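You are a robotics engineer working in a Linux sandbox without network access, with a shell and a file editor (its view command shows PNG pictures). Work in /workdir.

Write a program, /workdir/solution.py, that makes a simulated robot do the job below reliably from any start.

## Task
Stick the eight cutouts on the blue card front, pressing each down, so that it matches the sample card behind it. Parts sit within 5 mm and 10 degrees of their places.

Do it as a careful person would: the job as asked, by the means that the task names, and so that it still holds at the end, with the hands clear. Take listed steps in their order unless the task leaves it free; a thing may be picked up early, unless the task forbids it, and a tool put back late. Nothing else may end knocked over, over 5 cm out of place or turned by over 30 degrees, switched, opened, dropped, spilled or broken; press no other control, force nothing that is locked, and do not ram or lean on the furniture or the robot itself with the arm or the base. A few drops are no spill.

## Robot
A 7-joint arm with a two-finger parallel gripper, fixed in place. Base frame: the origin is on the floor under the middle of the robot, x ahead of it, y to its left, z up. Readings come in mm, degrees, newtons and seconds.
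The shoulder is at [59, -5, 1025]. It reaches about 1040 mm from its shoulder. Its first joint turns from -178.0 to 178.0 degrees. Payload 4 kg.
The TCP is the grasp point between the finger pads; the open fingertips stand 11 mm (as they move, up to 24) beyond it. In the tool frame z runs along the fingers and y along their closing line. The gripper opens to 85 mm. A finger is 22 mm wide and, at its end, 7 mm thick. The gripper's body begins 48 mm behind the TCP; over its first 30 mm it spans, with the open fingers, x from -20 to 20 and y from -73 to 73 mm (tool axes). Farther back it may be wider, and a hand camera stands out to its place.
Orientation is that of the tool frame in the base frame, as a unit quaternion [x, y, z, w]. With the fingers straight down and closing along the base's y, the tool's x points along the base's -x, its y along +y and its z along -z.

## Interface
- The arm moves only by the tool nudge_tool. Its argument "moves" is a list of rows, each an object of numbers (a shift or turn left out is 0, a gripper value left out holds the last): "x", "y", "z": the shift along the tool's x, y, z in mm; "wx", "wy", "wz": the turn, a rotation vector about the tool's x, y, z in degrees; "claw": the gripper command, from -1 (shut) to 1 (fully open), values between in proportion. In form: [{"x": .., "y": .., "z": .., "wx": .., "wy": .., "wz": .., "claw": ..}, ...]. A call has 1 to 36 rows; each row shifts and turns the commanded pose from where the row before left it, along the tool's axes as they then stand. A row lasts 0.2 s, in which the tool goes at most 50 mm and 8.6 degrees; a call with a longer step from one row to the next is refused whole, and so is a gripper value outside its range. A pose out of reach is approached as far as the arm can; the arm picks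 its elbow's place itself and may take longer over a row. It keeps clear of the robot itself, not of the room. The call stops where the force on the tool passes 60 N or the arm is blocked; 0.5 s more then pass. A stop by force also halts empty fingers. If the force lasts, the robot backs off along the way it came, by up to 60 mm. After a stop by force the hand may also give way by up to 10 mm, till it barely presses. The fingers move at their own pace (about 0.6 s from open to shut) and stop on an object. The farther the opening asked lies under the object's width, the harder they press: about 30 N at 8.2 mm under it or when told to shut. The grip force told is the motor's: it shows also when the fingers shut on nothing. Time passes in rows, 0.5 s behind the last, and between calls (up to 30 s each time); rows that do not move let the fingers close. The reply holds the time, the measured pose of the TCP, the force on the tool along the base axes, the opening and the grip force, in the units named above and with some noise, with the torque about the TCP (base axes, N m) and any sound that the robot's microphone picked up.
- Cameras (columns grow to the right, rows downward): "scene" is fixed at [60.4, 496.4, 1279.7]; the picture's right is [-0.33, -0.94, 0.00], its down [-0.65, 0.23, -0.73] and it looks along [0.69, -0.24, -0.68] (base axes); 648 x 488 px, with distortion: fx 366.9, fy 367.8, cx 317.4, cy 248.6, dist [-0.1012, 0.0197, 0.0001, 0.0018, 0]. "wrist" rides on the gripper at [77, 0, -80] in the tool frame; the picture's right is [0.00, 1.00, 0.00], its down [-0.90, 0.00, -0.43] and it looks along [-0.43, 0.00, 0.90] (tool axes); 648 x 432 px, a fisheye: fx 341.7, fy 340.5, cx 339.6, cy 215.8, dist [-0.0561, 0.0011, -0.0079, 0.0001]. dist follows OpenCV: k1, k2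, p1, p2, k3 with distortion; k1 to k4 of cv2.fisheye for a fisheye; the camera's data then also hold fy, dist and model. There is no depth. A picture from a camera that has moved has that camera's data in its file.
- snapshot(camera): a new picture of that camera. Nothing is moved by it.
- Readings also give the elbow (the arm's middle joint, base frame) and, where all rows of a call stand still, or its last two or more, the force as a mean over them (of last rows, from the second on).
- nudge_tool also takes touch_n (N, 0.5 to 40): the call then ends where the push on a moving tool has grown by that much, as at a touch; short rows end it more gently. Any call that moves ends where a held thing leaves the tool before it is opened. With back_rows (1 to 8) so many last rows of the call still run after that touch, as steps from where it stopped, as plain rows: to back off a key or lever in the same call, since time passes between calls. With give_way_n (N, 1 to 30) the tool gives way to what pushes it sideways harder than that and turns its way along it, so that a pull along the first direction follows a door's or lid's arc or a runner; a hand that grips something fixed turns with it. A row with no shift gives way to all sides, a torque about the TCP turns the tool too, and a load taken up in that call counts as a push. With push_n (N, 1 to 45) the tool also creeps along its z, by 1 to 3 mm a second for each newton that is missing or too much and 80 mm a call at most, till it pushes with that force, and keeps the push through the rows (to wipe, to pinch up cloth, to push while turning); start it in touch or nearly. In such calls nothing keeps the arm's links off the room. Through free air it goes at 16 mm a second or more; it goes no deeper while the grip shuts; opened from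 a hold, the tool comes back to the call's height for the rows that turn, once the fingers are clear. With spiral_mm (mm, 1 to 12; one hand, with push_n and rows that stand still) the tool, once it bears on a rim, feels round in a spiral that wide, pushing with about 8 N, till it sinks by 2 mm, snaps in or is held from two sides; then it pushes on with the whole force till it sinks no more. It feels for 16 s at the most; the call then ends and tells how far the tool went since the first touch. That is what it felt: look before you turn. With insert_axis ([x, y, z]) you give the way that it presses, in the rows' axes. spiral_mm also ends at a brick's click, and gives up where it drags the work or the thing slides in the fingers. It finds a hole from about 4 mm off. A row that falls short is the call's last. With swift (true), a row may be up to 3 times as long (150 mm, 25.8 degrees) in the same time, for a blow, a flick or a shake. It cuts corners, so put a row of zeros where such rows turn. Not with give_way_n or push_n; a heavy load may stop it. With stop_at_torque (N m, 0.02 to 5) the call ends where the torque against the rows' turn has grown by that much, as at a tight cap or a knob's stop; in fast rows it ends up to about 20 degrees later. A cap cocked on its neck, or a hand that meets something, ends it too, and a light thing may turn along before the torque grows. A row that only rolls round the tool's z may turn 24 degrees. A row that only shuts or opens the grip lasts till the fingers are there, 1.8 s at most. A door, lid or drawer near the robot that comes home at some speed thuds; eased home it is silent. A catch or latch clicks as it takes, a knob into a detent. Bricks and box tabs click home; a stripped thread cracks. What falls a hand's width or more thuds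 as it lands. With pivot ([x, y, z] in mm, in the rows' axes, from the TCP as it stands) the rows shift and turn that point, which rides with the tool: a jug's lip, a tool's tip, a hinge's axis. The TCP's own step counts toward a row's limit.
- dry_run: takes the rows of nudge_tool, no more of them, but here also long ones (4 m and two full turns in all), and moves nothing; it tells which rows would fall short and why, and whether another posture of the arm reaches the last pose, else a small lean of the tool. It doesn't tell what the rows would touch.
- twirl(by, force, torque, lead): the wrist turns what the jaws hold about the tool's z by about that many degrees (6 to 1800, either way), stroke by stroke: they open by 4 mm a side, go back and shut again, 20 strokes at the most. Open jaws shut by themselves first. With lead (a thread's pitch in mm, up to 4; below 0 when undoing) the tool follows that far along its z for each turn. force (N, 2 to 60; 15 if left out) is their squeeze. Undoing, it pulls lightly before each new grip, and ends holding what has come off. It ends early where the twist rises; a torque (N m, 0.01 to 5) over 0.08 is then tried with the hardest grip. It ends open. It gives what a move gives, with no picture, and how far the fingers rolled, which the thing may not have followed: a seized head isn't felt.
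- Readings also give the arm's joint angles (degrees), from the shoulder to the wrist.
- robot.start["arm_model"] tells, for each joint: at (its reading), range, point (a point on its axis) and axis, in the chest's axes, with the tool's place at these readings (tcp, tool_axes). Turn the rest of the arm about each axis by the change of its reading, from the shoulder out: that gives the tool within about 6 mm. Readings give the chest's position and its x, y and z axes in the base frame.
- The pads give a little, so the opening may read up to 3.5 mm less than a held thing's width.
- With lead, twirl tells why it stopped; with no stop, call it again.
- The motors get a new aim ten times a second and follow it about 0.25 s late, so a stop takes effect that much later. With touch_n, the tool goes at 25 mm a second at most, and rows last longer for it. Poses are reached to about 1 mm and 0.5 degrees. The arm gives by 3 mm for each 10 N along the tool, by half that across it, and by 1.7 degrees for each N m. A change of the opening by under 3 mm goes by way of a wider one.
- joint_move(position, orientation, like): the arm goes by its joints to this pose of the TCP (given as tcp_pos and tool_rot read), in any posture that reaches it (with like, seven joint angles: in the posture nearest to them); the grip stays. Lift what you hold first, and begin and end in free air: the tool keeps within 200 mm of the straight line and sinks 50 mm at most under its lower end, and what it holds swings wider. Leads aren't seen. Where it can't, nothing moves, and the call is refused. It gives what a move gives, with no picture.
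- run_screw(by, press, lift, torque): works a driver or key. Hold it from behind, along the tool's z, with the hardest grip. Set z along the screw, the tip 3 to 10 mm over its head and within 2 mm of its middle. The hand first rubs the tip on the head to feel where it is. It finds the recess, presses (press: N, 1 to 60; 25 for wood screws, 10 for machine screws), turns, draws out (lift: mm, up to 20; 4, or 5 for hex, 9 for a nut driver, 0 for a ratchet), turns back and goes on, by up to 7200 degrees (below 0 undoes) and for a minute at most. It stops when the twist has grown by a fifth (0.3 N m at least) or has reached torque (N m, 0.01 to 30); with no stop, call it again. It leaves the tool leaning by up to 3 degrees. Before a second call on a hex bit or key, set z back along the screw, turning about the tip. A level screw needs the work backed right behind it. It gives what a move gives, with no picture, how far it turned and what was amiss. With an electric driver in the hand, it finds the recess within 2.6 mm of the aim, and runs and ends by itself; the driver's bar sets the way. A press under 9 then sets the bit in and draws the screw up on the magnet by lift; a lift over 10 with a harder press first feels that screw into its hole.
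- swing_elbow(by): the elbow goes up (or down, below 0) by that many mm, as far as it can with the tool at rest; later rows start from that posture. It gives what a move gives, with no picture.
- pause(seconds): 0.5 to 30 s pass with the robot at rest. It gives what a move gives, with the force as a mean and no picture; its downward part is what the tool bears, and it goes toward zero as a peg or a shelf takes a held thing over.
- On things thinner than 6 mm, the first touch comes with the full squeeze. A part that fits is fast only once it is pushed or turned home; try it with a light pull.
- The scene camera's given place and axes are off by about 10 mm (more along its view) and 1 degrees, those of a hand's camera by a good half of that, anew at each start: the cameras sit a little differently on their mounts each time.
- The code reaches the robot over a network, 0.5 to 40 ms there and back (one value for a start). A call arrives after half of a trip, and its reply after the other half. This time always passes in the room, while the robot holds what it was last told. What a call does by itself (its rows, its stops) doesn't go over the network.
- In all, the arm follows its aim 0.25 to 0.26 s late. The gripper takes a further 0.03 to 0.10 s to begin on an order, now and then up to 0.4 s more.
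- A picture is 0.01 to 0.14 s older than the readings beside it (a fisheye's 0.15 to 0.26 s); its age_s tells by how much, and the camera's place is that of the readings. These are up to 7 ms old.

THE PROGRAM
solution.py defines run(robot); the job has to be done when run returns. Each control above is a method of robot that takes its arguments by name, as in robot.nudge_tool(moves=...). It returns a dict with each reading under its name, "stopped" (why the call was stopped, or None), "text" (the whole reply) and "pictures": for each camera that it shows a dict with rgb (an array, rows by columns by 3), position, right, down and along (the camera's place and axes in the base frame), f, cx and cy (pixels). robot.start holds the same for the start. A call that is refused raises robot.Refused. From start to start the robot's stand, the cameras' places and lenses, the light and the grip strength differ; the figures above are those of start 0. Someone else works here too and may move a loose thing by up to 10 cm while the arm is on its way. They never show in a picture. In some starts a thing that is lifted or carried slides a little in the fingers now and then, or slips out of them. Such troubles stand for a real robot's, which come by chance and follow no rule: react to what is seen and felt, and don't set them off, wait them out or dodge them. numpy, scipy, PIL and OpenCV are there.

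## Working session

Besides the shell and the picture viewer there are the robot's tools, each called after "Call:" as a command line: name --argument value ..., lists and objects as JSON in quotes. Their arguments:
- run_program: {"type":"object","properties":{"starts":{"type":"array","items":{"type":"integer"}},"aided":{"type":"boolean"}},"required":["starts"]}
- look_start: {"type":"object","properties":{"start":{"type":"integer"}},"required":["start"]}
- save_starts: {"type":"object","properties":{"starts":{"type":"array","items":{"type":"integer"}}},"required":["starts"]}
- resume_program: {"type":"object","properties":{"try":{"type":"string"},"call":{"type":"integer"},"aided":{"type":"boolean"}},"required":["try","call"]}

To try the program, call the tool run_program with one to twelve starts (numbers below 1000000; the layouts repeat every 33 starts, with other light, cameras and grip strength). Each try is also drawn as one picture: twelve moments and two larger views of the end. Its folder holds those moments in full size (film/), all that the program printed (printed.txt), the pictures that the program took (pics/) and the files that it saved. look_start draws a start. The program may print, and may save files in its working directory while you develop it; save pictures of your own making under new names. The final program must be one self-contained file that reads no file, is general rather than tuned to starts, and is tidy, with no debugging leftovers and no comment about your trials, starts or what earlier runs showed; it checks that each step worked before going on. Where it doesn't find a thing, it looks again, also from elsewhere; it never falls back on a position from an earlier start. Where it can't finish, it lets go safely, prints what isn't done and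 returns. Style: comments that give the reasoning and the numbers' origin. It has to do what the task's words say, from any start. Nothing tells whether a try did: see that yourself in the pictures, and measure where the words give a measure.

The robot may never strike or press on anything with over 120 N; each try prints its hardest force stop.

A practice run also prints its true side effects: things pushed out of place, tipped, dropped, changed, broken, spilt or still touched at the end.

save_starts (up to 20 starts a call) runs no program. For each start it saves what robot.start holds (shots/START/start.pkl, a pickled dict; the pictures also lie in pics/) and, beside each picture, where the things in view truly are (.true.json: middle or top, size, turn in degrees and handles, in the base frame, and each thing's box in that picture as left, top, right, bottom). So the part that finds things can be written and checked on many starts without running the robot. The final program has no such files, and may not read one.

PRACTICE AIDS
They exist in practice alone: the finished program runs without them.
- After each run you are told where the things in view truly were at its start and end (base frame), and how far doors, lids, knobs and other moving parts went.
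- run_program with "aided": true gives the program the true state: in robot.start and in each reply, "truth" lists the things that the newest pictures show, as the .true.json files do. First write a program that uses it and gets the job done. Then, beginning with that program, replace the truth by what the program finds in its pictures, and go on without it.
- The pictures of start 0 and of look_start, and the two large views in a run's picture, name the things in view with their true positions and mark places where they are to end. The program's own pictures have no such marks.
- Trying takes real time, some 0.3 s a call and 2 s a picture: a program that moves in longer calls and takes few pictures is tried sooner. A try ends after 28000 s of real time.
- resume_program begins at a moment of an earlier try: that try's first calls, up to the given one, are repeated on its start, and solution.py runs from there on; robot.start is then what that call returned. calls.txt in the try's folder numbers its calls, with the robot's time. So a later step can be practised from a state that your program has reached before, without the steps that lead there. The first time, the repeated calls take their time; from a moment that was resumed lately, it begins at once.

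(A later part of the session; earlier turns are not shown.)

```bash
cd /workdir; sed -n 1,420p solution.py
```

```text
"""Stick the eight cutouts on the blue card front so that it matches the sample card.

The program knows what the card and the cutouts look like, but not where anything is. It
  1. finds the card, feels its height and calibrates the wrist camera on its border,
  2. reads the place of every cutout from the sample card,
  3. lays the cutouts, lower layer first: it measures each where it lies, in the hand and
     after letting go, lays it anew if it is off or has fallen, and presses it down,
  4. checks the card after either layer, presses all down once more and mends what is off.

Lengths are in mm, angles in degrees and forces in N. A pose is a 4 x 4 matrix. A flat thing's
pose is the middle of its top face, with x to the right and y upward in its artwork.
"""
import itertools
from collections import Counter

import cv2
import numpy as np
from numpy.linalg import inv, norm
from scipy import fft, ndimage
from scipy.optimize import least_squares, minimize
from scipy.spatial.transform import Rotation

UP = np.array([0., 0., 1.])
THICK = 6.              # the foam of the cutouts
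PAD = 11.               # half the width of a finger
HOVER = 22.             # height over the grip or the place at which the hand stops to look
CRUISE = 50.            # the TCP's height over the card on its way: 14 mm clear of two layers
SQUEEZE = 7.            # asked under a cutout's width: about 25 N, and a loss shows clearly
PRESS = 12.             # a firm fingertip's push, a tenth of what is allowed
GOOD = 2.5, 5.          # a cutout is laid anew beyond this: half the task's 5 mm and 10 degrees
PASS = 4., 8.           # the task's limits less what the measurement may be off by
FLAT = 5, 5, .01, .01, .01, 10      # the slack of a fit that may only slide and turn on its plane
SEATED = 2, 2, .01, .01, .01, 1     # the same for the card in its holders


class Unfinished(Exception):
    """The job can't go on."""


class Mishap(Exception):
    """A step went wrong and has to be done again."""


# ---------------------------------------------------------------- geometry

def frame(x=0, y=0, z=0, rx=0, ry=0, rz=0):
    """The pose with this position and rotation vector."""
    pose = np.eye(4)
    pose[:3, :3] = Rotation.from_rotvec([rx, ry, rz], degrees=True).as_matrix()
    pose[:3, 3] = x, y, z
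    return pose


def put(pose, points):
    """Points (x, y) or (x, y, z) of a pose's frame, in the frame around it."""
    points = np.asarray(points, float)
    return points @ pose[:3, :points.shape[-1]].T + pose[:3, 3]


def yaw(pose):
    return np.degrees(np.arctan2(pose[1, 0], pose[0, 0]))


def level(pose):
    return frame(*pose[:3, 3], rz=yaw(pose))


def raised(pose, height):
    """The pose moved up or down to this height."""
    return frame(z=height - pose[2, 3]) @ pose


def best(results):
    """Of some (score, pose), the one with the highest score."""
    return max(results, key=lambda result: result[0])


def lattice(reach, step):
    """A square of points (x, y) round the origin."""
    row = step * np.arange(-(reach // step), reach // step + 1)
    return np.stack(np.meshgrid(row, row), -1)


# ---------------------------------------------------------------- what the things look like

class Shape:
    """A flat thing: its colour and its outline (anticlockwise).

    inked: a dark line runs just inside the rim.
    white: the top looks like the cut sides, so the rim that shows is partly the lower one.
    """

    def __init__(self, colour, corners, inked=False, white=False):
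        self.colour, self.inked, self.white = np.array(colour, float), inked, white
        self.corners = np.array(corners, np.float32)
        self.area = cv2.contourArea(self.corners)
        self.radius = float(norm(self.corners, axis=1).max())
        loop = np.vstack([self.corners, self.corners[:1]])
        way = np.r_[0, np.cumsum(norm(np.diff(loop, axis=0), axis=1))]
        at = np.linspace(0, way[-1], int(min(200, way[-1])), endpoint=False)
        behind, self.rim, ahead = (
            np.stack([np.interp((at + step) % way[-1], way, c) for c in loop.T], -1)
            for step in (-.8, 0, .8))
        self.normals = (ahead - behind)[:, ::-1] * [1, -1] / norm(ahead - behind, axis=1)[:, None]
        grid = lattice(self.radius, np.sqrt(self.area / 500)).reshape(-1, 2)
        self.inner = grid[self.depth(grid) > 2]

    def depth(self, points):
        """How far inside the outline the points are."""
        points = np.asarray(points)
        return np.reshape([cv2.pointPolygonTest(self.corners, (float(x), float(y)), True)
                           for x, y in points[..., :2].reshape(-1, 2)], points.shape[:-1])


class Cutout(Shape):
    """A shape to be laid, and what is known of it so far.

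    grips: (x, y, direction of closing), the best first.
    twofold: it looks the same after half a turn.
    twins: poses that the coarse search may take for the right one, as the rim will show.
    doubts: the turns that even the rim leaves in doubt, between which the print has to decide.
    """

    def __init__(self, name, colour, corners, grips, twofold=False, twins=(), doubts=(), **looks):
        super().__init__(colour, corners, **looks)
        self.name, self.grips = name, grips
        self.twofold, self.twins, self.doubts = twofold, twins, doubts
        self.strip = self.radius > 50
        self.grain = 1 + self.radius / 100      # of the coarse search: finer for small shapes
        self.pose = None                        # where it was last seen
        self.place = self.model = None          # from the sample: its pose on the card, its print
        self.under = []                         # from the sample: the cutouts that it lies on
        self.pressed = False
        self.failures = Counter()               # of each grip, since the cutout was last lifted
        self.mishaps = 0                        # after each, it is looked at from another side


def mirrored(half):
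    return half + [(x, -y) for x, y in half[::-1] if y]


def box(length, width):
    return mirrored([(length / 2, width / 2), (-length / 2, width / 2)])


def wavy(middle, height, period, crest):
    return [(x, middle + height * np.cos(2 * np.pi * (x - crest) / period))
            for x in range(78, -79, -3)]


# Outlines are traced from close pictures, to about 0.3 mm; colours are RGB in middling light.
WHITE = np.array([240., 233., 210.])
BODY = [(35.9, 0), (35.2, 2.5), (33.8, 4.6), (31.4, 6.4), (27.1, 7.8), (23.5, 8.1), (17.6, 6.8),
        (14, 10.6), (16, 12.8), (17.7, 16.5), (17.7, 19.6), (16.4, 22.8), (14.4, 25), (11.8, 26.7),
        (7.5, 27.9), (2.6, 28.7), (-1.1, 28), (-.8, 25.8), (1.4, 23.1), (2.7, 19), (1.4, 17.8),
        (-5, 18.3), (-12, 17.5), (-16, 16.3), (-20, 20.2), (-22.8, 21.5), (-27.2, 22.6),
        (-31, 22.3), (-32.1, 19.8), (-31.4, 15.4), (-29, 10.9), (-26.2, 7.4), (-28, 3.3), (-36, 0)]
WEED = [(.1, -24.5), (2, -23.9), (4, -22.8), (5.9, -19.6), (5.7, -16.1), (4.4, -9.7), (4.5, -5.9),
        (6.9, .9), (7.7, 4.3), (7.9, 7.3), (7.4, 13.1), (5.6, 20.5), (3.3, 23.4)]
FISH = [(17, 0), (15.8, 3.7), (14.3, 5.6), (12.3, 7.2), (8.3, 9.2), (2.6, 9.8), (-2.3, 8.8),
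        (-5.9, 6.8), (-9.2, 3.7), (-17, 8.7)]
SEASHELL = [(9.5, 0), (8.9, 3.5), (6.9, 7.1), (3.6, 9.5), (0, 10.2), (-2.5, 9.7), (-5.3, 8.3),
            (-7.9, 5.3), (-9.4, 4.4)]
CRESTS = 39             # from one crest of the wave to the next
STRIP_GRIPS = [(x, 0, 90) for x in (0, 25, -25, 50, -50, 66, -66)]


def cutouts():
    """All cutouts, in the order of laying within a layer.

    The seaweed goes before the strips and the turtle before the fish: these would be in a
    finger's way."""
    return [
        # End to end is surest. Held by one bend it lies on the pads at three points, which only
        # holds with the hand upright; held across its middle it twists.
        Cutout('seaweed', (72, 146, 122), WEED + [(-x, -y) for x, y in WEED],
               [(0, 0, 90), (0, -9.5, -3), (0, 9.5, -3)], inked=True, twofold=True),
        Cutout('sand bank', (240, 206, 133), [(-78, -14), (78, -14)] + wavy(11.5, 2.5, 104, 16.5),
               STRIP_GRIPS, twins=[frame(rz=180)]),
        Cutout('wave', (88, 145, 186), [(78, 12), (-78, 12)] + wavy(-10, 2, CRESTS, 0)[::-1],
               STRIP_GRIPS, twins=[frame(rz=180), frame(-CRESTS), frame(CRESTS)]),
        # Head to tail first: on the card its flippers leave no room for a finger.
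        Cutout('turtle body', (245, 217, 80), mirrored(BODY), [(0, 0, 0), (2, 0, 90)], inked=True),
        Cutout('fish', (245, 146, 58), mirrored(FISH), [(0, 0, 90), (0, 0, 0), (-14, 0, 90)],
               inked=True),
        Cutout('turtle shell', (166, 214, 91),
               [(23.1 * np.cos(a), 18.2 * np.sin(a)) for a in np.radians(range(0, 360, 10))],
               [(0, 0, 90), (0, 0, 0), (0, 0, 45), (0, 0, 135)],
               inked=True, twofold=True, doubts=(-10, 0, 10)),
        Cutout('greeting', WHITE, mirrored([(27, 0), (31, 9), (-31, 9), (-27, 0)]),
               [(0, 0, 90), (16, 0, 90), (-16, 0, 90), (0, 0, 0)], white=True, doubts=(0, 180)),
        # It is nearly round, so the fingers may close along whatever lane it lies in.
        Cutout('seashell', (228, 146, 149), [(-y, x) for x, y in mirrored(SEASHELL)],
               [(0, 0, turn + side) for turn in (0, 15, -15, 30, -30, 45) for side in (0, 90)],
               inked=True, doubts=range(-180, 180, 10))]


# The card is 178 x 127 mm. Bare, it shows best by its blue face; with cutouts on it, by its white
# border, which is 4.7 mm wide at the short sides (at the long ones the strips hide its inner rim).
FACE = Shape((180, 212, 210), box(178, 127))
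BORDER = Shape(WHITE, FACE.corners)
BORDER.inner = FACE.rim - 2 * FACE.normals
SIDES = np.array(list(itertools.product((-1, 1), range(-54, 55, 3))))
BORDER.rim = np.vstack([FACE.rim, SIDES * [84.3, 1]])
BORDER.normals = np.vstack([FACE.normals, SIDES * [-1, 0]])
# Two bars hold each corner of the card; their tops are 1 mm above it.
HOLDERS = [(Shape(WHITE, box(*size)), frame(u * x, v * y, 1)) for u in (-1, 1) for v in (-1, 1)
           for size, x, y in (((33, 8), 81.5, 68.5), ((8, 33), 94, 56))]


# ---------------------------------------------------------------- seeing

def tip(opening):
    """How far the fingertips stand beyond the TCP: they swing on 57 mm links, from 11 to 24 mm."""
    return np.sqrt(57 ** 2 - ((opening - 12) / 2) ** 2) - 32.85


class View:
    """A picture, its camera and what stands in the way in it: the fingers and the sample."""

    def __init__(self, picture, tool=None, opening=None):
        self.lens, self.tool, self.opening = picture, tool, opening
        self.rgb = np.asarray(picture['rgb'], np.float32)
        self.pose = frame(*picture['position'])
        axes = np.array([picture[axis] for axis in ('right', 'down', 'along')]).T
        self.pose[:3, :3] = Rotation.from_matrix(axes).as_matrix()
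        self.tint, self.sample, self.angles = np.ones(3), None, None

    def project(self, points, camera=None):
        camera = self.pose if camera is None else camera
        lens, k = self.lens, self.lens['dist']
        ray = (points - camera[:3, 3]) @ camera[:3, :3]
        aside = np.hypot(ray[..., 0], ray[..., 1]) + 1e-9
        # Beyond 1.1 rad a point is outside either picture, and the lens formulas fold back.
        angle = np.minimum(np.arctan2(aside, ray[..., 2]), 1.1)
        if lens.get('model') == 'fisheye':
            radius = angle * np.polyval([*k[::-1], 1], angle ** 2)
        else:
            radius = np.tan(angle) * np.polyval([k[1], k[0], 1], np.tan(angle) ** 2)
        flat = ray[..., :2] * (radius / aside)[..., None]
        return flat * [lens['f'], lens['fy']] + [lens['cx'], lens['cy']]

    def colours(self, points):
        pixels = self.project(points).astype(np.float32)
        found = cv2.remap(self.rgb, pixels.reshape(len(pixels), -1, 2), None, cv2.INTER_CUBIC,
                          borderMode=cv2.BORDER_REPLICATE)
        return np.clip(found.reshape(*pixels.shape[:-1], 3), 0, 255)

    def rays(self, pose, points):
        """The camera's place and its rays to the points, in the frame of a pose."""
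        eye = put(inv(pose), self.pose[:3, 3])
        return eye, np.moveaxis(put(inv(pose), points) - eye, -1, 0)

    def sees(self, points):
        pixels = self.project(points)
        seen = ((pixels > 1) & (pixels < np.array(self.rgb.shape[1::-1]) - 2)).all(-1)
        if self.tool is not None:
            # The fisheye's picture is a disc.
            middle = self.lens['cx'], self.lens['cy']
            seen &= norm(pixels - middle, axis=-1) < .94 * self.lens['f']
            # A ray is blocked where it crosses the fingers' slab above their tips and outside
            # their gap; their outer side flares toward the knuckles.
            eye, (x, y, z) = self.rays(self.tool, points)
            depth, half = tip(self.opening) + 1 - eye[2], self.opening / 2
            enter, leave = ((eye[0] + side * (PAD + 1)) / np.maximum(-x, 1e-6) for side in (-1, 1))
            leave = np.minimum(np.minimum(leave, 1), depth / np.maximum(z, 1e-6))
            seen &= ~((enter < leave) & (abs(eye[1] + leave * y) > half - 1)
                      & (abs(eye[1] + enter * y) < half + 12 + 1.5 * (depth - enter * z)))
        if self.sample is not None:
            # The cutouts on the sample must never be taken for loose ones.
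            eye, (x, y, z) = self.rays(self.sample, points)
            hit = (THICK - eye[2]) / np.minimum(z, -1e-6)
            seen &= ~((hit < 1) & (abs(eye[0] + hit * x) < 95) & (abs(eye[1] + hit * y) < 70))
        return seen


def colour_match(rgb, colour):
    """1 where a pixel may be this colour, from deep shade to overexposure, falling off to 0."""
    seen, own = np.log(rgb + 10), np.log(colour + 10)
    trust = np.where(rgb > 250, .01, 1)
    gain = np.clip((trust * (seen - own)).sum(-1) / trust.sum(-1), np.log(.2), np.log(1.4))
    off = seen - np.minimum(own + gain[..., None], np.log(265))
    # The most alike of the cutouts' colours are about 0.3 apart in these units.
    return np.exp(-(off ** 2).sum(-1) / (2 * .13 ** 2))


def search(shape, view, plane, reach, turn, grain):
    """The best score and pose of a shape on a plane, within +-reach and +-turn of its origin.

    reach may be a pair for x and y. Half the score is for the colour inside the outline, half
    for edges that run along it.
    """
    grid = lattice(np.max(reach) + shape.radius + 2 * grain, grain)
    allowed = (abs(grid) <= reach).all(-1).astype(np.uint8)
    points = put(plane, grid)
    rgb = view.colours(points)
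    logs = cv2.GaussianBlur(np.log(rgb + 10), (0, 0), .8)
    logs -= .6 * logs.mean(-1, keepdims=True)           # hue counts for more than shade
    slope = np.gradient(logs, axis=1) + 1j * np.gradient(logs, axis=0)
    # Squaring makes light-to-dark and dark-to-light alike; 0.015 is about the wood's grain.
    edges = (slope ** 2).sum(-1) / ((abs(slope) ** 2).sum(-1) + .015 ** 2)
    layers = [colour_match(rgb, shape.colour * view.tint), edges.real, edges.imag]
    size = (fft.next_fast_len(len(grid), real=True),) * 2
    layers = fft.rfft2(np.array(layers, np.float32) * view.sees(points), size)
    steps = int(turn / min(15, np.degrees(2.5 * grain / shape.radius)) + .9)
    results = []
    for angle in np.linspace(-turn, turn, 2 * steps + 1):
        spin = frame(rz=angle)[:2, :2].T
        along = (shape.normals @ spin @ [1, 1j]) ** 2
        stencil = np.zeros((3, *size), np.float32)
        for layer, spots, weights in zip(stencil, (shape.inner, shape.rim, shape.rim),
                                         (1, along.real, along.imag)):
            column, row = np.round(spots @ spin / grain).astype(int).T
            np.add.at(layer, (-row, -column), weights / len(spots) / 2)
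        scores = fft.irfft2((layers * fft.rfft2(stencil)).sum(0), size)
        _, score, _, (column, row) = cv2.minMaxLoc(scores[:len(grid), :len(grid)], allowed)
        results.append((score, plane @ frame(*grid[row, column], rz=angle)))
    return best(results)


class Edges:
    """Where a view shows the rim of a shape, looked for within +-span of a pose."""

    def __init__(self, shape, view, pose, span):
        flat = np.zeros(len(shape.rim))
        rim, out = np.c_[shape.rim, flat], np.c_[shape.normals, flat]
        along = np.cross(UP, out)
        if shape.white:
            rim[((put(inv(pose), view.pose[:3, 3]) - rim) * out).sum(1) > 0, 2] = -THICK
        seen = view.sees(put(pose, rim - out)) & view.sees(put(pose, rim + 1.5 * out))
        inner = put(pose, shape.inner)
        shown = view.sees(inner)
        own = np.median(view.colours(inner[shown]), axis=0) + 1 if shown.any() else shape.colour
        hue = WHITE / norm(WHITE) if shape is BORDER else own / norm(own)

        # The rim is where the colour most quickly gets unlike the thing's own, going outward.
        steps = np.arange(-span - 2.4, span + 1.01, .2)
        lines = rim[:, None] + steps[:, None] * out[:, None]
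        rgb = np.mean([view.colours(put(pose, lines + aside * along[:, None]))
                       for aside in (-.5, 0, .5)], axis=0) / norm(own)
        light = rgb @ hue
        unlike = norm(rgb - light[..., None] * hue, axis=-1) - (.1 if shape.inked else .35) * light
        rise = ndimage.gaussian_filter1d(unlike, 2, axis=1, order=1) / .2
        if shape.inked:
            # Wood is much like yellow and orange. The ink, 1.3 mm inside the rim, is a surer mark:
            # a dark groove with the thing's colour on either side.
            inside, ink, outside = (ndimage.shift(light, (0, depth / .2), order=1, mode='nearest')
                                    for depth in (2.1, 1.3, .5))
            groove = np.maximum(np.minimum(inside, outside) - ink, 0)
            rise += ndimage.gaussian_filter1d(groove, 1.5, axis=1)
        rise *= np.exp(-(steps / span) ** 2 / 2)
        top = rise[:, 2:-2].argmax(1) + 2
        before, peak, after = (rise[np.arange(len(rim)), top + i] for i in (-1, 0, 1))
        offset = steps[top] + .1 * (before - after) / np.minimum(before - 2 * peak + after, -1e-9)
        good = seen & (peak > .012) & (peak > before) & (peak > after)      # 0.012: over the noise

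        def pixels(shift):
            return view.project(put(pose, (rim + shift)[good]))

        across = (pixels(.1 * along) - pixels(0))[:, ::-1] * [1, -1]
        self.across = across / ((pixels(out) - pixels(0)) * across).sum(1)[:, None]
        self.view, self.rim, self.found = view, rim[good], pixels(offset[:, None] * out)
        # A thing that is mostly hidden must not pass as a good fit.
        self.expected = max(seen.sum(), len(rim) * .45)

    def misfit(self, pose, camera=None):
        """How far outside the outline at this pose each piece of rim was seen, in mm."""
        shown = self.view.project(put(pose, self.rim), camera)
        return ((self.found - shown) * self.across).sum(1)


def robust_fit(errors, x, slack, scale):
    """Least squares that discounts errors over scale and ties x to 0 within about slack."""
    for _ in range(4):
        weight = 1 / np.sqrt(1 + (errors(x) / scale) ** 2)
        x = least_squares(lambda x: np.r_[errors(x) * weight, x / slack], x, max_nfev=4).x
    return x


def refine(shape, views, guess, slack, spans=(4, 2.5, 1.5)):
    """The pose that best fits the rim in the views, after the share of the rim that agrees."""
    def errors(x):
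        return np.concatenate([e.misfit(guess @ frame(*x)) for e in edges])

    x = np.zeros(6)
    for span in spans:
        edges = [Edges(shape, view, guess @ frame(*x), span) for view in views]
        x = robust_fit(errors, x, np.array(slack), span / 5)
    return (abs(errors(x)) < .6).sum() / sum(e.expected for e in edges), guess @ frame(*x)


def crossing(views, poses):
    """Where the cameras' rays to the poses' middles cross."""
    eyes = [view.pose[:3, 3] for view in views]
    rays = [pose[:3, 3] - eye for pose, eye in zip(poses, eyes)]
    aside = [np.eye(3) - np.outer(ray, ray) / (ray @ ray) for ray in rays]
    return np.linalg.solve(sum(aside), sum(a @ eye for a, eye in zip(aside, eyes)))


def locate(part, views, plane, reach, turn, slack):
    """Search one or two views for a cutout and fit its rim: the share that agrees, and the pose."""
    # A twofold cutout keeps the nearer of its two turns, so it is never turned round for nothing.
    turn = min(turn, 90) if part.twofold else turn
    poses = [search(part, view, plane, reach, turn, part.grain)[1] for view in views]
    if len(views) > 1:
        poses[0][:3, 3] = crossing(views, poses)
    return best(refine(part, views, poses[0] @ twin, slack) for twin in (frame(), *part.twins))


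def detect(part, views, guess, reach, turn=180):
    """How well (0 if not at all) the views show a cutout near a guess, and its pose."""
    share, pose = locate(part, views, guess, reach, turn, (5, 5, 1, 2, 2, 15))
    # A poor fit may be a false one, so the search is widened. Or the cutout has fallen and leans
    # on something. More freedom always fits a little better, so such a fit has to win by a margin.
    leans = [lean for a in (-50, -25, 25, 50) for lean in (frame(rx=a), frame(ry=a))]
    for tilts, reach, turn, give in (([frame()], part.radius + 12, 180, 2), (leans, 12, 15, 10)):
        if share < .85:
            other = best(locate(part, views, level(pose) @ tilt, reach, turn,
                                (5, 5, 1, give, give, 15)) for tilt in tilts)
            share, pose = best([(share, pose), (other[0] - .1, other[1])])
```

```bash
cd /workdir; sed -n 420,820p solution.py
```

```text
            share, pose = best([(share, pose), (other[0] - .1, other[1])])
    inner = put(pose, part.inner)
    inner = inner[views[0].sees(inner)]
    if share < .6 or len(inner) < 10:
        return 0, pose
    colour = np.median(colour_match(views[0].colours(inner), part.colour * views[0].tint))
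    return (share + colour if colour > .35 else 0), pose


def print_of(part, view, pose):
    """The fine print on a cutout's face, freed from shading, and where it can be seen."""
    points = put(pose, lattice(part.radius, .4))
    light = np.log(view.colours(points).mean(-1) + 10)
    ink = cv2.GaussianBlur(light, (0, 0), .8) - cv2.GaussianBlur(light, (0, 0), 3)
    return ink, view.sees(points)


def turn_by_print(part, view, pose):
    """How well the print matches the model from the sample, and the pose turned to match it."""
    face = part.depth(lattice(part.radius, .4)) > 1.8

    def unlike(x):                                      # x: two shifts and tens of degrees
        ink, seen = print_of(part, view, pose @ frame(x[0], x[1], rz=10 * x[2]))
        seen &= face
        return -np.corrcoef(ink[seen], part.model[seen])[0, 1] if seen.sum() > 100 else 0

    shifts = lattice(1, 1).reshape(-1, 2)
    first = min(((x, y, turn / 10) for turn in part.doubts for x, y in shifts), key=unlike)
    fit = minimize(unlike, first, method='Nelder-Mead',
                   options=dict(initial_simplex=first + .4 * np.eye(4, 3), xatol=.03, fatol=.002))
    return -fit.fun, pose @ frame(rz=10 * fit.x[2])


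def recognise(part, views, guess, reach, turn=180):
    """A cutout's pose in close views, or None."""
    score, pose = detect(part, views, guess, reach, turn)
    if score and part.doubts:
        # The right turn correlates by over 0.7, wrong ones by about 0.5 at most.
        match, pose = turn_by_print(part, views[0], pose)
        score *= match > .6
    return pose if score else None


def at_height(view, pose, height):
    """The pose slid along the view's line of sight to a known height."""
    ray = pose[:3, 3] - view.pose[:3, 3]
    return frame(*ray * (height - pose[2, 3]) / ray[2]) @ pose


# ---------------------------------------------------------------- moving

def hand(position, angles):
    """The tool's pose. At angles (heading, 0, 0) the fingers point down and close across the
    heading, with the camera behind them; then come pitch and roll."""
    heading, pitch, roll = angles
    return frame(*position, rz=heading) @ frame(rx=roll) @ frame(ry=180 + pitch)


def hull(opening):
    """Points all over the fingers, their knuckles, the gripper's body and the camera."""
    boxes = [((0, 0, 0), (PAD, opening / 2 + 10, tip(opening))),
             ((0, 0, -55), (20, opening / 3 + 45, 25)),
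             ((0, 0, -130), (45, 45, 50)),
             ((77, 0, -80), (25, 25, 20))]
    cube = np.array(list(itertools.product((-1, 0, 1), repeat=3)))
    return np.vstack([middle + cube * half for middle, half in boxes])


class Arm:
    def __init__(self, robot):
        self.robot, self.angles, self.holds, self.asked = robot, np.zeros(3), False, None
        self.shoulder = np.add(robot.start['chest position'], [59, -5, 0])
        self.note(robot.start)

    def note(self, reply):
        """Take in the readings of a reply."""
        self.position, self.opening = np.array(reply['tcp_pos'], float), reply['gripper_width']
        turn = Rotation.from_quat(reply['tool_rot'])
        self.tool = frame(*self.position, *turn.as_rotvec(degrees=True))
        heading, roll, pitch = (turn * Rotation.from_rotvec([0, np.pi, 0])).as_euler('ZXY', True)
        reached = np.array([self.heading(heading, self.position, 180), pitch, roll])
        # A move cut short leaves the aim where the tool is. Else the commanded angles are kept:
        # chasing the last half degree would only work the play in the joints.
        stopped = reply.get('stopped') or ''
        if stopped or abs(reached - self.angles).max() > 1:
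            self.angles = reached
        # With nothing between them the fingers close on to the opening that was asked.
        if self.holds and (self.opening < self.asked + 1.5 or 'left the tool' in stopped):
            self.holds = False
            raise Mishap('it slipped out of the fingers')
        return reply

    def bearing(self, position):
        x, y, _ = position - self.shoulder
        return np.degrees(np.arctan2(y, x))

    def heading(self, wanted, position, limit=150):
        """The nearest heading that the last joint allows there.

        That joint is at its middle when the hand heads for the shoulder. Of its 175 degrees
        either way, 25 are left for what the elbow's swing adds."""
        middle = self.bearing(position) - 180
        return middle + np.clip((wanted - middle + 180) % 360 - 180, -limit, limit)

    def overreach(self, position, angles):
        """The level shift by which a pose is too far out.

        The wrist is 310 mm behind the TCP and gets 730 mm from the shoulder, arm stretched."""
        wrist = put(hand(position, angles), [0, 0, -310]) - self.shoulder
        room = np.sqrt(max(722 ** 2 - wrist[2] ** 2, 0))
        return wrist * [1, 1, 0] * max(1 - room / norm(wrist[:2]), 0)

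    def reaches(self, position, angles):
        return not self.overreach(position, angles).any()

    def unfold(self, position, angles):
        """Go there in the plain elbow-up posture, which heading() and overreach() count on."""
        bearing = self.bearing(position)
        self.note(self.robot.joint_move(
            position=position.tolist(),
            orientation=Rotation.from_matrix(hand(position, angles)[:3, :3]).as_quat().tolist(),
            like=[float(q) for q in (bearing, 35, 0, 70, 0, 75, 180 - bearing + angles[0])]))

    def go(self, position, angles=None, opening=None, step=30., **options):
        """Move in a straight line and come to rest; True if the arm was stopped on the way."""
        angles = self.angles if angles is None else np.array(angles, float)
        shift, turn = position - self.position, angles - self.angles
        count = int(max(norm(shift) / step, abs(turn).sum() / 8)) + 1
        if count > 34:                                  # a call has 36 rows at most
            return (self.go(position - shift / 2, angles - turn / 2, opening, step, **options)
                    or self.go(position, angles, opening, step, **options))
        rows, last = [], hand(self.position, self.angles)
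        for left in np.linspace(1, 0, count + 1)[1:]:
            spot, turned = position - left * shift, angles - left * turn
            goal = hand(spot - self.overreach(spot, turned), turned)
            change, last = inv(last) @ goal, goal
            row = np.r_[change[:3, 3], Rotation.from_matrix(change[:3, :3]).as_rotvec(degrees=True)]
            rows.append(dict(zip(('x', 'y', 'z', 'wx', 'wy', 'wz'), row.tolist())))
        if opening is not None:
            rows[0]['claw'] = opening / 42.5 - 1
        self.angles = angles
        # Two still rows let the arm settle before the moment that the next picture shows.
        reply = self.note(self.robot.nudge_tool(moves=rows + [{'x': 0}] * 2, **options))
        return bool(reply['stopped'])

    def touch(self, position, beyond=0):
        """Creep down to a position and so far beyond it; True if something was met.

        At this pace a stop's delay builds up little force. The play in the joints shifts the hand
        by up to 3 mm as it begins to sink, so it takes aim again on the way."""
        return any(self.go(position + rise * UP, step=1.5, touch_n=4) for rise in (10, 5, -beyond))

    def grip(self, opening, gently=False):
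        """Set the fingers. At full speed they flick a light cutout away, so near one they go in
        the smallest steps that the gripper makes directly."""
        self.asked = opening
        steps = int(abs(opening - self.opening) / 3.1) if gently else 1
        claws = np.linspace(self.opening, opening, max(steps, 1) + 1)[1:] / 42.5 - 1
        self.note(self.robot.nudge_tool(moves=[{'claw': c} for c in claws.clip(-1, 1).tolist()]))

    def lift(self, height):
        if self.go(self.position + height * UP, step=3, touch_n=20):
            raise Mishap('what the fingers hold does not come up')

    def push(self, force):
        """Push along the fingers for about two seconds; the force that was felt."""
        reply = self.note(self.robot.nudge_tool(moves=[{'x': 0}] * 10, push_n=force))
        return abs(reply['ft_force'][2])

    def release(self):
        self.holds = False
        self.grip(self.opening + 8, gently=True)


class Grip:
    """Where the hand stands to hold a cutout that lies at a pose.

    way: the pads' middle (x, y) on the cutout and the hand's heading on it.
    pitch: the lean about the closing line. Leaning outward brings the wrist nearer to the
    shoulder and keeps both fingertips at one height.
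    """

    def __init__(self, arm, part, pose, way, pitch):
        self.way, self.pitch = way, pitch
        jaw = level(pose @ frame(*way[:2], rz=way[2]))
        # Squeezed along a slope that is steeper than its diagonal, a cutout tends to rear up; the
        # pads' friction holds it up to about 25 degrees. So the hand rolls toward a steeper slope,
        # but only so far that the lower fingertip still gets beside the cutout's edge.
        slope = -np.degrees(np.arcsin(jaw[:3, 1] @ pose[:3, 2]))
        roll = np.sign(slope) * np.clip(abs(slope) - 20, 0, 18)
        jaw = jaw @ frame(rx=roll)
        rims = np.vstack([put(inv(jaw) @ pose @ frame(z=z), part.rim) for z in (0, -THICK)])
        _, across, height = rims[abs(rims[:, 0]) < PAD].T
        self.width = np.ptp(across)
        self.skew = max(abs(slope) - np.degrees(np.arctan(THICK / self.width)), 0)
        # The fingertips end just over what the cutout lies on, to hold all of its thickness. With a
        # roll, the outer corner of the lower one, 7 mm farther out, comes down first.
        self.jaw = jaw @ frame(0, across.min() + self.width / 2,
                               height.min() + .6 + 7 * np.sin(np.radians(abs(roll))))
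        self.angles = np.array([arm.heading(yaw(jaw), jaw[:3, 3]), pitch, roll])
        self.short = abs((yaw(jaw) - self.angles[0] + 180) % 360 - 180)
        # A leaning pad holds with its lower corner, so that goes nearer to the middle.
        pad = [-np.clip(.3 * pitch, -5, 5), 0, tip(self.width)]
        self.position = self.jaw[:3, 3] - put(hand((0, 0, 0), self.angles), pad)
        self.position[2] += (PAD - abs(pad[0])) * np.sin(np.radians(abs(pitch)))

    def crowding(self, obstacles, gap):
        """The share of the room that obstacles take from fingers that stand off by gap."""
        # A fingertip is 7 mm thick. An obstacle's outline is known to about 3 mm, so it is blurred.
        room = put(self.jaw, [(x, side * (self.width / 2 + y)) for side in (-1, 1)
                              for x in np.linspace(-PAD, PAD, 7)
                              for y in np.linspace(1, gap + 7, 4)])
        return sum(np.clip(.5 + shape.depth(put(inv(pose), room)) / 6, 0, 1).mean()
                   for shape, pose in obstacles if pose[2, 3] > self.jaw[2, 3] + 1.5
                   and norm((pose - self.jaw)[:2, 3]) < shape.radius + self.width / 2 + 25)


# ---------------------------------------------------------------- the job

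class Job:
    def __init__(self, robot):
        self.robot, self.arm, self.parts = robot, Arm(robot), cutouts()
        self.mount = inv(self.arm.tool) @ View(robot.start['pictures']['wrist']).pose
        self.card = self.sample = None
        # The seat is the card's pose as it lay in its holders; fixtures are given in that frame.
        self.seat, self.fixtures, self.tint = None, [], np.ones(3)

    # ---- getting about and looking

    def clear(self, position, angles, opening=85):
        """Whether the hand keeps off the sample, its two layers of cutouts and its stand."""
        if self.sample is None:
            return True
        x, y, z = put(inv(self.sample) @ hand(position, angles), hull(opening)).T
        return not ((abs(x) < 105) & (y < 75) & (-150 < z) & (z < 18)).any()

    def allows(self, position, angles):
        return self.arm.reaches(position, angles) and self.clear(position, angles)

    def travel(self, position, angles, opening=None):
        """Go up, across and down; by way of the air over the card if the sample is in between."""
        arm = self.arm
        start, end = (np.r_[spot[:2], max(spot[2], self.card[2, 3] + CRUISE)]
                      for spot in (arm.position, position))
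        stopped = start[2] > arm.position[2] + 1 and arm.go(start, step=10)
        if not all(self.clear(*way, max(arm.opening, opening or 0)) for way in
                   zip(np.linspace(start, end, 20), np.linspace(arm.angles, angles, 20))):
            stopped = stopped or arm.go(put(self.card, [0, 0, 150]), (arm.angles + angles) / 2)
        stopped = stopped or arm.go(end, angles, opening)
        if opening is not None and abs(arm.opening - opening) > 3 and not stopped:
            arm.grip(opening)
        if stopped or (end[2] > position[2] + 1 and arm.go(position, angles)):
            raise Mishap('the arm was stopped on its way')

    def vantage(self, point, distance, sight, heading, pitch=0, roll=0):
        """The TCP's position and angles for a view of a point, leaning outward as reach needs.

        sight is the angle between the line of sight and the fingers; the picture spans from -11
        to 62 degrees, and the fingertips show at 40."""
        heading = self.arm.heading(heading, point)
        outward, sight = np.radians([self.arm.bearing(point) - heading, sight])
        for back, lean in itertools.product((0, 40, 80), range(0, 40, 2)):
            angles = np.array([heading, pitch - lean * np.cos(outward),
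                               roll + lean * np.sin(outward)])
            ray = (distance + back) * np.array([-np.sin(sight), 0, np.cos(sight)])
            position = point - put(hand((0, 0, 0), angles), self.mount[:3, 3] + ray)
            if self.allows(position, angles):
                return position, angles
        raise Mishap('there is no place to look from')

    def look(self):
        picture = self.robot.snapshot(camera='wrist')['pictures']['wrist']
        view = View(picture, self.arm.tool, self.arm.opening)
        view.pose, view.angles = view.tool @ self.mount, self.arm.angles
        view.tint, view.sample = self.tint, self.sample
        return view

    def look_at(self, point, distance, sight=16, turn=0, pitch=0, roll=0):
        """A view with open fingers, heading along the card or turned from that."""
        self.travel(*self.vantage(point, distance, sight, yaw(self.card) + turn, pitch, roll), 85)
        return self.look()

    # ---- the card and the sample

    def room_views(self):
        """The fixed camera's view, then the hand's, from the height at which it started."""
        yield View(self.robot.snapshot(camera='scene')['pictures']['scene'])
        for bearing in (0, 45, -45, 90, -90):
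            spot = put(frame(rz=bearing), [450, 0, self.robot.start['tcp_pos'][2]])
            self.arm.unfold(spot, (bearing - 90, 0, 0))
            self.arm.go(spot, opening=85)
            yield self.look()

    def find_card(self):
        """Find the card roughly. Its size tells its distance, so heights of tables are tried."""
        for view in self.room_views():
            score, card = best(search(FACE, view, frame(500, 0, height), 550, 90, 5)
                               for height in range(620, 900, 30))
            if score < .6:
                continue
            # The card's top is the side away from the robot, where the sample stands.
            if card[:3, 1] @ (card[:3, 3] - self.arm.shoulder) < 0:
                card = card @ frame(rz=180)
            # From afar the height may be 70 mm too low, so the first stop is a high one.
            position, angles = self.vantage(card[:3, 3], 370, 16, yaw(card))
            self.arm.unfold(position, angles)
            self.arm.go(position, angles, 85)
            view = self.look()
            _, card = best(search(FACE, view, card @ frame(z=rise), 150, 20, 3)
                           for rise in range(-60, 121, 10))
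            share, card = refine(BORDER, [view], card, (10, 10, 10, 2, 2, 10), (6, 4, 3))
            if share > .6:
                self.card = level(card)
                return
        raise Unfinished('the blue card was not found')

    def upright(self, point):
        """The TCP's position and angles that set the shut fingertips on a point of the card."""
        for lean in range(0, 30, 2):
            angles = np.array([self.arm.heading(yaw(self.card), point), 0, lean])
            position = point - put(hand((0, 0, 0), angles), [0, 0, tip(0)])
            if self.arm.reaches(position + 30 * UP, angles):
                return position, angles
        raise Unfinished('the card is out of reach')

    def feel_card(self, *spots):
        """Get the card's height by touching these bare spots of it."""
        rises = []
        for spot in spots:
            position, angles = self.upright(put(self.card, spot))
            # The camera, while still uncalibrated, may be 20 mm off in that height.
            self.travel(position + 35 * UP, angles, 0)
            if not self.arm.touch(position, beyond=30):
                raise Mishap('the card was not felt where it was seen')
            rises.append(self.arm.position[2] - position[2])
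        self.card = frame(z=np.mean(rises)) @ self.card

    def calibrate(self):
        """Fit the camera's mount and the card's pose to the card's border in several views.

        Turns of the hand tell the mount's offset from the card's, shifts tell its turn, and
        leans and distances tell its depth."""
        edges, colours = [], []
        for x, y, distance, turn, roll in ((0, 0, 200, -180, 0), (-60, 0, 190, -90, 0),
                                           (60, 0, 190, -90, 0), (0, -60, 200, 0, 0),
                                           (0, 20, 200, 0, 30), (0, 60, 300, 0, 0)):
            view = self.look_at(put(self.card, (x, y)), distance, 16, turn, 0, roll)
            _, seen = best(search(FACE, view, self.card @ frame(z=rise), 40, 5, 2)
                           for rise in range(-20, 21, 5))
            edges.append(Edges(BORDER, view, refine(BORDER, [view], seen, [10] * 6)[1], 1.5))
            face = put(seen, FACE.inner)
            colours.append(view.colours(face[view.sees(face)]))

        def errors(x):
            card, mount = self.card @ frame(x[0], x[1], rz=x[2]), self.mount @ frame(*x[3:])
            return np.concatenate([e.misfit(card, e.view.tool @ mount) for e in edges])

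        x = np.zeros(9)
        for scale in (10, .4):
            x = robust_fit(errors, x, 20, scale)
        if (abs(errors(x)) < .6).sum() < .6 * sum(e.expected for e in edges):
            raise Mishap('the views of the card disagree')
        self.card, self.mount = self.card @ frame(x[0], x[1], rz=x[2]), self.mount @ frame(*x[3:])
        # The card's known colour gives the cast of light and camera; clipped pixels don't count.
        colours = np.vstack(colours)
        cast = colours[colours.max(1) <= max(245, np.percentile(colours.max(1), 5))] / FACE.colour
        self.tint = np.median(cast / cast.mean(1, keepdims=True), axis=0)

    def find_sample(self):
        """Find the card of the same size that leans on its stand behind the blue one."""
        for y, distance, roll in ((60, 300, 0), (120, 300, 25), (120, 360, 10)):
            view = self.look_at(put(self.card, (0, y)), distance, 18, roll=roll)
            planes = [self.card @ frame(0, foot, rx=lean) @ frame(0, 70)
                      for lean in range(30, 76, 5) for foot in range(80, 181, 7)]
            leads = sorted((search(BORDER, view, plane, 40, 0, 2) for plane in planes),
                           key=lambda lead: -lead[0])
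            share, sample = best(refine(BORDER, [view], lead, [10] * 6, (6, 4, 3))
                                 for _, lead in leads[:5])
            if share > .6:
                return sample
        raise Mishap('the sample card was not found')

    def read_places(self, view, sample):
        """Read each cutout's layer, place and print from a view; False if one doesn't show."""
        parts = cutouts()
        # Between the two layers' heights, a view from the front shifts a cutout by little. The
        # search stays on the card: the lip of its stand looks much like the sand bank.
        seen = {part: locate(part, [view], sample @ frame(z=1.5 * THICK), (80, 55), 180, FLAT)[1]
                for part in parts}
        for lower, upper in itertools.combinations(sorted(parts, key=lambda part: -part.area), 2):
            if lower.depth(put(inv(seen[lower]), seen[upper][:3, 3])) > 0:
                upper.under.append(lower)
                # The lower cutout is known by the colour of what stays uncovered.
                covered = upper.depth(put(inv(seen[upper]) @ seen[lower], lower.inner)) > -1
                lower.inner = lower.inner[~covered]
        for part in parts:
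            guess = sample @ raised(inv(sample) @ seen[part], THICK * (1 + len(part.under)))
            share, pose = locate(part, [view], guess, 6, 10, FLAT)
            part.place, part.model = level(inv(sample) @ pose), print_of(part, view, pose)[0]
            # A cutout well out on the border means that another edge was taken for the card's.
            if share < .5 or FACE.depth(put(part.place, part.rim)).min() < 3.5:
```

```bash
cd /workdir; sed -n 820,1191p solution.py
```

```text
            if share < .5 or FACE.depth(put(part.place, part.rim)).min() < 3.5:
                return False
        self.parts = sorted(parts, key=lambda part: len(part.under))
        return True

    def read_sample(self):
        """Measure the sample card and its cutouts in one view, so the joints' play drops out."""
        self.sample = None
        rough = self.find_sample()
        lean = np.degrees(np.arccos(rough[2, 2]))
        # Seen square on, the white greeting shows against the sand, not against white cut sides.
        # The fit starts a little low, away from the edge of the sand bank.
        for x, pitch, low in ((0, 15, 1), (-20, 10, 4), (20, 20, 2.5)):
            view = self.look_at(put(rough, (x, -30)), 200, 17, 0, pitch, lean)
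            share, sample = refine(BORDER, [view], rough @ frame(y=-low), (3, 3, 3, .2, .2, 1),
                                   (2.5, 2, 1.5))
            if share > .55 and self.read_places(view, sample):
                self.sample = sample
                return
        raise Mishap('the sample card could not be read')

    def prepare(self):
        for _ in range(3):
            try:
                self.find_card()
                self.feel_card((0, 0))
                self.calibrate()
                self.read_sample()
                self.survey()
                return
            except Mishap as mishap:
                print(f'Starting again: {mishap}.')
                self.arm.go(self.arm.position + 100 * UP)
        raise Unfinished('the card and the sample could not be measured')

    def track_card(self, view):
        """Follow the card, which has a little play in its holders."""
        share, card = refine(BORDER, [view], self.card, SEATED, (3, 2, 1.5))
        if share > .5:
            self.card = raised(level(card), self.card[2, 3])
        else:
            self.track_board()

    def track_board(self):
        """Find the card should someone have moved it. All else on its board goes with it."""
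        view = self.look_at(self.card[:3, 3], 300)
        _, card = search(BORDER, view, self.card, 120, 45, 2)
        share, card = refine(BORDER, [view], card, (5, 5, .01, .01, .01, 5))
        if share < .5:
            raise Mishap('the card is out of sight')
        change = raised(level(card), self.card[2, 3]) @ inv(self.card)
        self.card, self.seat, self.sample = change @ [self.card, self.seat, self.sample]
        for part in self.parts:
            if part.pose is not None:
                part.pose = change @ part.pose

    # ---- the cutouts

    def wide_view(self, x, y, turn=0):
        """A view of about 400 x 400 mm round a point of the card's plane, and where to search."""
        plane = self.card @ frame(x, y, 8)      # between a cutout on the board and one on a post
        return self.look_at(plane[:3, 3], 250, 18, turn), plane

    def survey(self):
        """Note where the cutouts lie on either side of the card."""
        self.seat, self.fixtures = self.card, list(HOLDERS)
        views = [self.wide_view(x, 30) for x in (220, -220)]
        for part in self.parts:
            score, pose = best(detect(part, [view], plane, 150) for view, plane in views)
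            if score:
                # Each waits on a post of about 0.7 x 0.55 its size, 5 mm higher than the card.
                part.pose = raised(level(pose), self.card[2, 3] + 5 + THICK)
                post = Shape(WHITE, box(*np.ptp(part.corners, axis=0) * [.7, .55]))
                self.fixtures.append((post, inv(self.seat) @ part.pose @ frame(z=-THICK)))

    def leads(self, part):
        """Places where a cutout may be, and how far round each to search."""
        last = np.zeros(2)
        if part.pose is not None:
            yield part.pose, 15
            # It is gone, and perhaps the whole board with it.
            self.track_board()
            last = put(inv(self.card), part.pose[:3, 3])[:2]
        spots = sorted(itertools.product((-360, -200, 0, 200, 360), (-30, 110)),
                       key=lambda spot: norm(spot - last))
        for turn, spot in itertools.product((-180, -90), [last] + spots):
            try:
                view, plane = self.wide_view(*spot, turn)
            except Mishap:
                continue
            score, pose = detect(part, [view], plane, 180)
            if score:
                yield level(pose), 120

    def find(self, part):
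        """Measure a cutout from nearly straight above, and return that view."""
        distance = 160 + part.radius / 3
        sight = max(10, np.degrees(part.radius / distance) - 7)     # all of it in the picture
        for tries, (guess, reach) in enumerate(self.leads(part), part.mishaps):
            for _ in range(3):
                view = self.look_at(guess[:3, 3], distance, sight, -90 * (tries % 3))
                pose = recognise(part, [view], guess, 15, 30)
                if pose is None:
                    pose = recognise(part, [view], guess, reach)
                if pose is None:
                    break
                centred, guess = norm((pose - guess)[:2, 3]) < 15, level(pose)
                if centred:
                    part.pose = guess
                    if self.on_card(part):
                        self.track_card(view)
                    return view
        raise Unfinished(f'the {part.name} was not found')

    def on_card(self, part):
        return FACE.depth(put(inv(self.card), part.pose[:3, 3])) > 0

    def fits(self, part, view, limits):
        """Whether a cutout, as just seen in this view, is within limits of its place."""
        goal = self.card @ part.place
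        off = inv(goal) @ at_height(view, part.pose, goal[2, 3])
        return norm(off[:2, 3]) < limits[0] and abs(yaw(off)) < limits[1]

    def measure(self, part, above):
        """Get a cutout's height and tilt from a second view, 85 mm beside the one from above."""
        position, rim = above.tool[:3, 3], put(part.pose, part.rim)
        normals = part.normals @ part.pose[:3, :2].T
        steps = [step for step in (put(frame(rz=turn), (85, 0)) for turn in range(0, 360, 45))
                 if self.allows(position + step, above.angles)]
        # A step tells most where it runs across much of the rim that stays in sight. But from one
        # side a leaning cutout shows little of its face, so the next best are tried too.
        steps.sort(key=lambda step: -((normals @ step) ** 2 * above.sees(rim - step)).sum())
        for step in steps[:5]:
            self.travel(position + step, above.angles)
            pose = recognise(part, [above, self.look()], part.pose, 20, 15)
            # It can't be lower than on the table, or much higher than on a cutout on a post.
            if pose is not None and -10 < pose[2, 3] - self.card[2, 3] < 25:
                break
        else:
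            raise Mishap('no second view of it agrees with the first')
        # The play in the joints puts up to 3 mm into that height. Within that, the cutout is taken
        # to rest with its middle or its lowest point on a known thing, or on the card's board.
        underside = put(pose @ frame(z=-THICK), np.vstack([(0, 0), part.rim]))
        rise = max(top - spot[2] for spot in underside[[0, underside[:, 2].argmin()]]
                   for top in [self.seat[2, 3] - 2] + [
                       at[2, 3] for shape, at in self.things(part)
                       if shape.depth(put(inv(at), spot)) > 0])
        part.pose = at_height(above, pose, pose[2, 3] + rise) if abs(rise) < 3.5 else pose

    def things(self, part):
        """The shapes and poses of all that a cutout may lie on or beside."""
        return ([(FACE, self.card)] + [(shape, self.seat @ pose) for shape, pose in self.fixtures]
                + [(other, other.pose) for other in self.parts
                   if other is not part and other.pose is not None])

    def choose_grip(self, part):
        """The best grip for a cutout: where it lies, at its place, and the gap to approach with."""
        arm, ends, options = self.arm, (part.pose, self.card @ part.place), []
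        obstacles = self.things(part)
        for (rank, (x, y, closing)), shift, flip in itertools.product(
                enumerate(part.grips), (0, -8, 8), (-90, 90)):
            # Shifted along the pads, a grip holds the same points but may miss an obstacle.
            way = (*put(frame(x, y, rz=closing), (0, shift))[:2], closing + flip)
            for pitch in sorted(range(-30, 31, 3), key=abs):
                grips = [Grip(arm, part, pose, way, pitch) for pose in ends]
                if all(arm.reaches(grip.position + 40 * UP, grip.angles)
                       and self.clear(grip.position, grip.angles, grip.width + 12)
                       for grip in grips):
                    break
            else:
                continue
            if grips[0].short > 1:
                continue
            # Costs are counted in ranks. What may spoil the lift (a finger on an obstacle, a skewed
            # hold, a grip that has failed) outweighs them all. What the last joint can't turn at
            # the place only costs a second grip.
            cost = (rank + abs(shift) / 3 + abs(pitch) / 10 + (flip > 0) / 100
                    + (grips[0].skew / 3) ** 2 + 6 * part.failures[way[:2], way[2] % 180]
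                    + grips[1].short / 5 + 50 * grips[1].crowding(obstacles, 4))
            options += [(-cost - extra - 200 * grips[0].crowding(obstacles, gap), (*grips, gap))
                        for gap, extra in ((6, 0), (2.5, 1))]
        if not options:
            raise Unfinished(f'the {part.name} is out of reach')
        return best(options)[1]

    def pick(self, part, grip, gap):
        """Grip a cutout and lift it off."""
        arm, opening = self.arm, min(grip.width + 2 * gap, 85)
        self.travel(grip.position + HOVER * UP, grip.angles, opening)
        if arm.touch(grip.position):
            # The fingers get longer as they close, so they need that much room under them.
            room = .5 + tip(grip.width) - tip(opening)
            if arm.position[2] + room > grip.position[2] + 3.5:
                raise Mishap('a finger met something beside it')
            arm.go(arm.position + room * UP)
        arm.grip(grip.width - SQUEEZE, gently=True)
        if abs(arm.opening - grip.width) > 4:
            arm.grip(opening)
            raise Mishap('the fingers did not close on it')
        arm.holds = True
        hold = inv(arm.tool) @ part.pose
        if self.on_card(part):
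            self.peel(part)
        else:
            arm.lift(10)
        return hold

    def peel(self, part):
        """Lift a gripped cutout off the card, to which even setting it down has stuck it.

        The holders keep the card from turning, and a twist that moves the rim by 3 mm breaks the
        bond. It may catch again, and then the card comes up too and has to be put back."""
        arm, start = self.arm, self.arm.position + UP
        for side in (1, -1, -1, 1):
            arm.go(start, step=3)
            arm.go(start, arm.angles + [side * min(np.degrees(3 / part.radius), 8), 0, 0])
            arm.lift(12)
            view = self.look()
            stayed, came = (refine(BORDER, [view], frame(z=rise) @ self.card, SEATED, (2, 1.5))[0]
                            for rise in (0, arm.position[2] - start[2] + .5))
            # At the wrong height other edges pass for part of the border, so a clear lead is asked.
            if came < stayed + .2:
                return
        raise Mishap('it does not come off the card')

    def put_down(self, part, grip, hold):
        """Carry the held cutout to its place and let it go there."""
        arm, goal = self.arm, self.card @ part.place
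        try:
            self.travel(grip.position + HOVER * UP, grip.angles)
            # Closing may have turned it and it may have slid since, so measure it in the hand.
            view, expected = self.look(), arm.tool @ hold
            seen = recognise(part, [view], expected, 20, 25)
            seen = at_height(view, expected if seen is None else seen, expected[2, 3])
            hold = inv(arm.tool) @ seen
            heading = arm.heading(arm.angles[0] + yaw(goal) - yaw(seen), arm.position)
            position = goal[:3, 3] - put(frame(rz=heading - arm.angles[0]),
                                         seen[:3, 3] - arm.position)
            arm.go(np.r_[position[:2], arm.position[2]], [heading, grip.pitch, 0])
            if not arm.touch(position, beyond=8):
                raise Mishap('it did not touch the card')
            arm.release()
        finally:
            part.pose = raised(level(arm.tool @ hold), goal[2, 3])

    def move(self, part, above):
        """Bring a cutout, just seen in the view from above, to its place."""
        self.measure(part, above)
        here, there, gap = self.choose_grip(part)
        part.failures[here.way[:2], here.way[2] % 180] += 1
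        hold = self.pick(part, here, gap)
        part.failures.clear()
        self.put_down(part, there, hold)

    def press(self, part):
        """Press a cutout down with the shut fingertips, a strip in its middle and at both ends.

        False if it gave no support or felt too high or low to be lying flat in its layer."""
        def flat():
            return -THICK / 3 < top - (self.card @ part.place)[2, 3] < THICK / 3 + cover

        arm, pose = self.arm, raised(part.pose, (self.card @ part.place)[2, 3])
        # The fingertips may come down on a cutout that lies on this one, and press through it.
        cover = THICK * any(part in other.under and other.pressed for other in self.parts)
        for x in (0, -.7, .7) if part.strip else (0,):
            position, angles = self.upright(put(pose, (x * part.radius, 0)))
            self.travel(position + HOVER * UP, angles, 0)
            force = arm.push(PRESS) if arm.touch(position, beyond=8) else 0
            top = pose[2, 3] + arm.position[2] - position[2]
            arm.go(arm.position + 12 * UP, step=3)
            if not flat():
                # The card itself may have got onto its holders. Its short sides stay bare.
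                self.feel_card((-93, 0), (93, 0))
            if force < PRESS / 2 or not flat():
                return False
        return True

    def let_go(self):
        """Set down whatever is still held, straight below."""
        try:
            if self.arm.holds:
                self.arm.touch(np.r_[self.arm.position[:2], self.card[2, 3] - 10])
                self.arm.release()
        except Mishap:
            pass                                # it has slipped out by itself

    def lay(self, part):
        """Look at a cutout and do what it needs next, until it is pressed down in its place."""
        flat, moves = True, 0
        for _ in range(20):
            try:
                view = self.find(part)
                # For the sake of a millimetre, neither go on for ever, nor peel off a cutout that
                # is pressed down or that may take the one under it along.
                limits = PASS if moves > 3 or part.pressed or part.under else GOOD
                if flat and self.fits(part, view, limits):
                    if part.pressed:
                        return
                    part.pressed = flat = self.press(part)
                else:
                    part.pressed = False
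                    self.move(part, view)
                    flat, moves = True, moves + 1
            except Mishap as mishap:
                print(f'Trying the {part.name} again: {mishap}.')
                part.mishaps += 1
                self.let_go()
        raise Unfinished(f'the {part.name} would not stay in its place')

    def strays(self, parts):
        """Those of the cutouts that a view of the whole card doesn't show in their places."""
        view, strays = self.look_at(self.card[:3, 3], 200), []
        self.track_card(view)
        for part in parts:
            pose = recognise(part, [view], part.pose, 15, 30)
            if pose is not None:
                part.pose = level(pose)
            if pose is None or not self.fits(part, view, PASS):
                strays.append(part)
        return strays

    def ready(self, part):
        """Whether all is stuck down that belongs under a cutout, and no loose one lies there."""
        room = put(self.card @ part.place, part.inner)
        loose = [other for other in self.parts if not other.pressed and other.pose is not None
                 and other is not part and part not in other.under]
        return (all(other.pressed for other in part.under)
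                and all(other.depth(put(inv(other.pose), room)).max() < 0 for other in loose))

    def complete(self, parts):
        """Lay these cutouts, then once more those that were disturbed; returns what is left."""
        todo = [part for part in parts if not part.pressed]
        for _ in range(4):
            for part in todo:
                try:
                    if self.ready(part):
                        self.lay(part)
                except Unfinished as trouble:
                    part.pressed = False
                    print(f'Going on with the others: {trouble}.')
            # A nudge of a few newtons loosens a cutout without moving it, so once all are there
            # they are pressed again, the covered ones through those that lie on them.
            if all(part.pressed for part in self.parts):
                for part in self.parts:
                    if not any(part in other.under for other in self.parts):
                        part.pressed = self.press(part)
            strays = self.strays([part for part in parts if part.pressed])
            todo = [part for part in parts if part in strays or not part.pressed]
            if not todo:
                break
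        return todo

    def assemble(self):
        """Complete the lower layer while it is still open to mending, then the whole card."""
        self.complete([part for part in self.parts if not part.under])
        left = self.complete(self.parts)
        if left:
            raise Unfinished('not in place: ' + ', '.join(part.name for part in left))


def run(robot):
    job = Job(robot)
    try:
        job.prepare()
        job.assemble()
        # The last look was from above with open fingers, so the hand is clear already.
        print('All eight cutouts are pressed down in their places.')
    except (Unfinished, Mishap, robot.Refused) as trouble:
        left = ', '.join(part.name for part in job.parts if not part.pressed) or 'the last check'
        print(f'Stopped: {trouble}. Not done: {left}.')
        job.let_go()
        job.arm.go(job.arm.position + 60 * UP)
```

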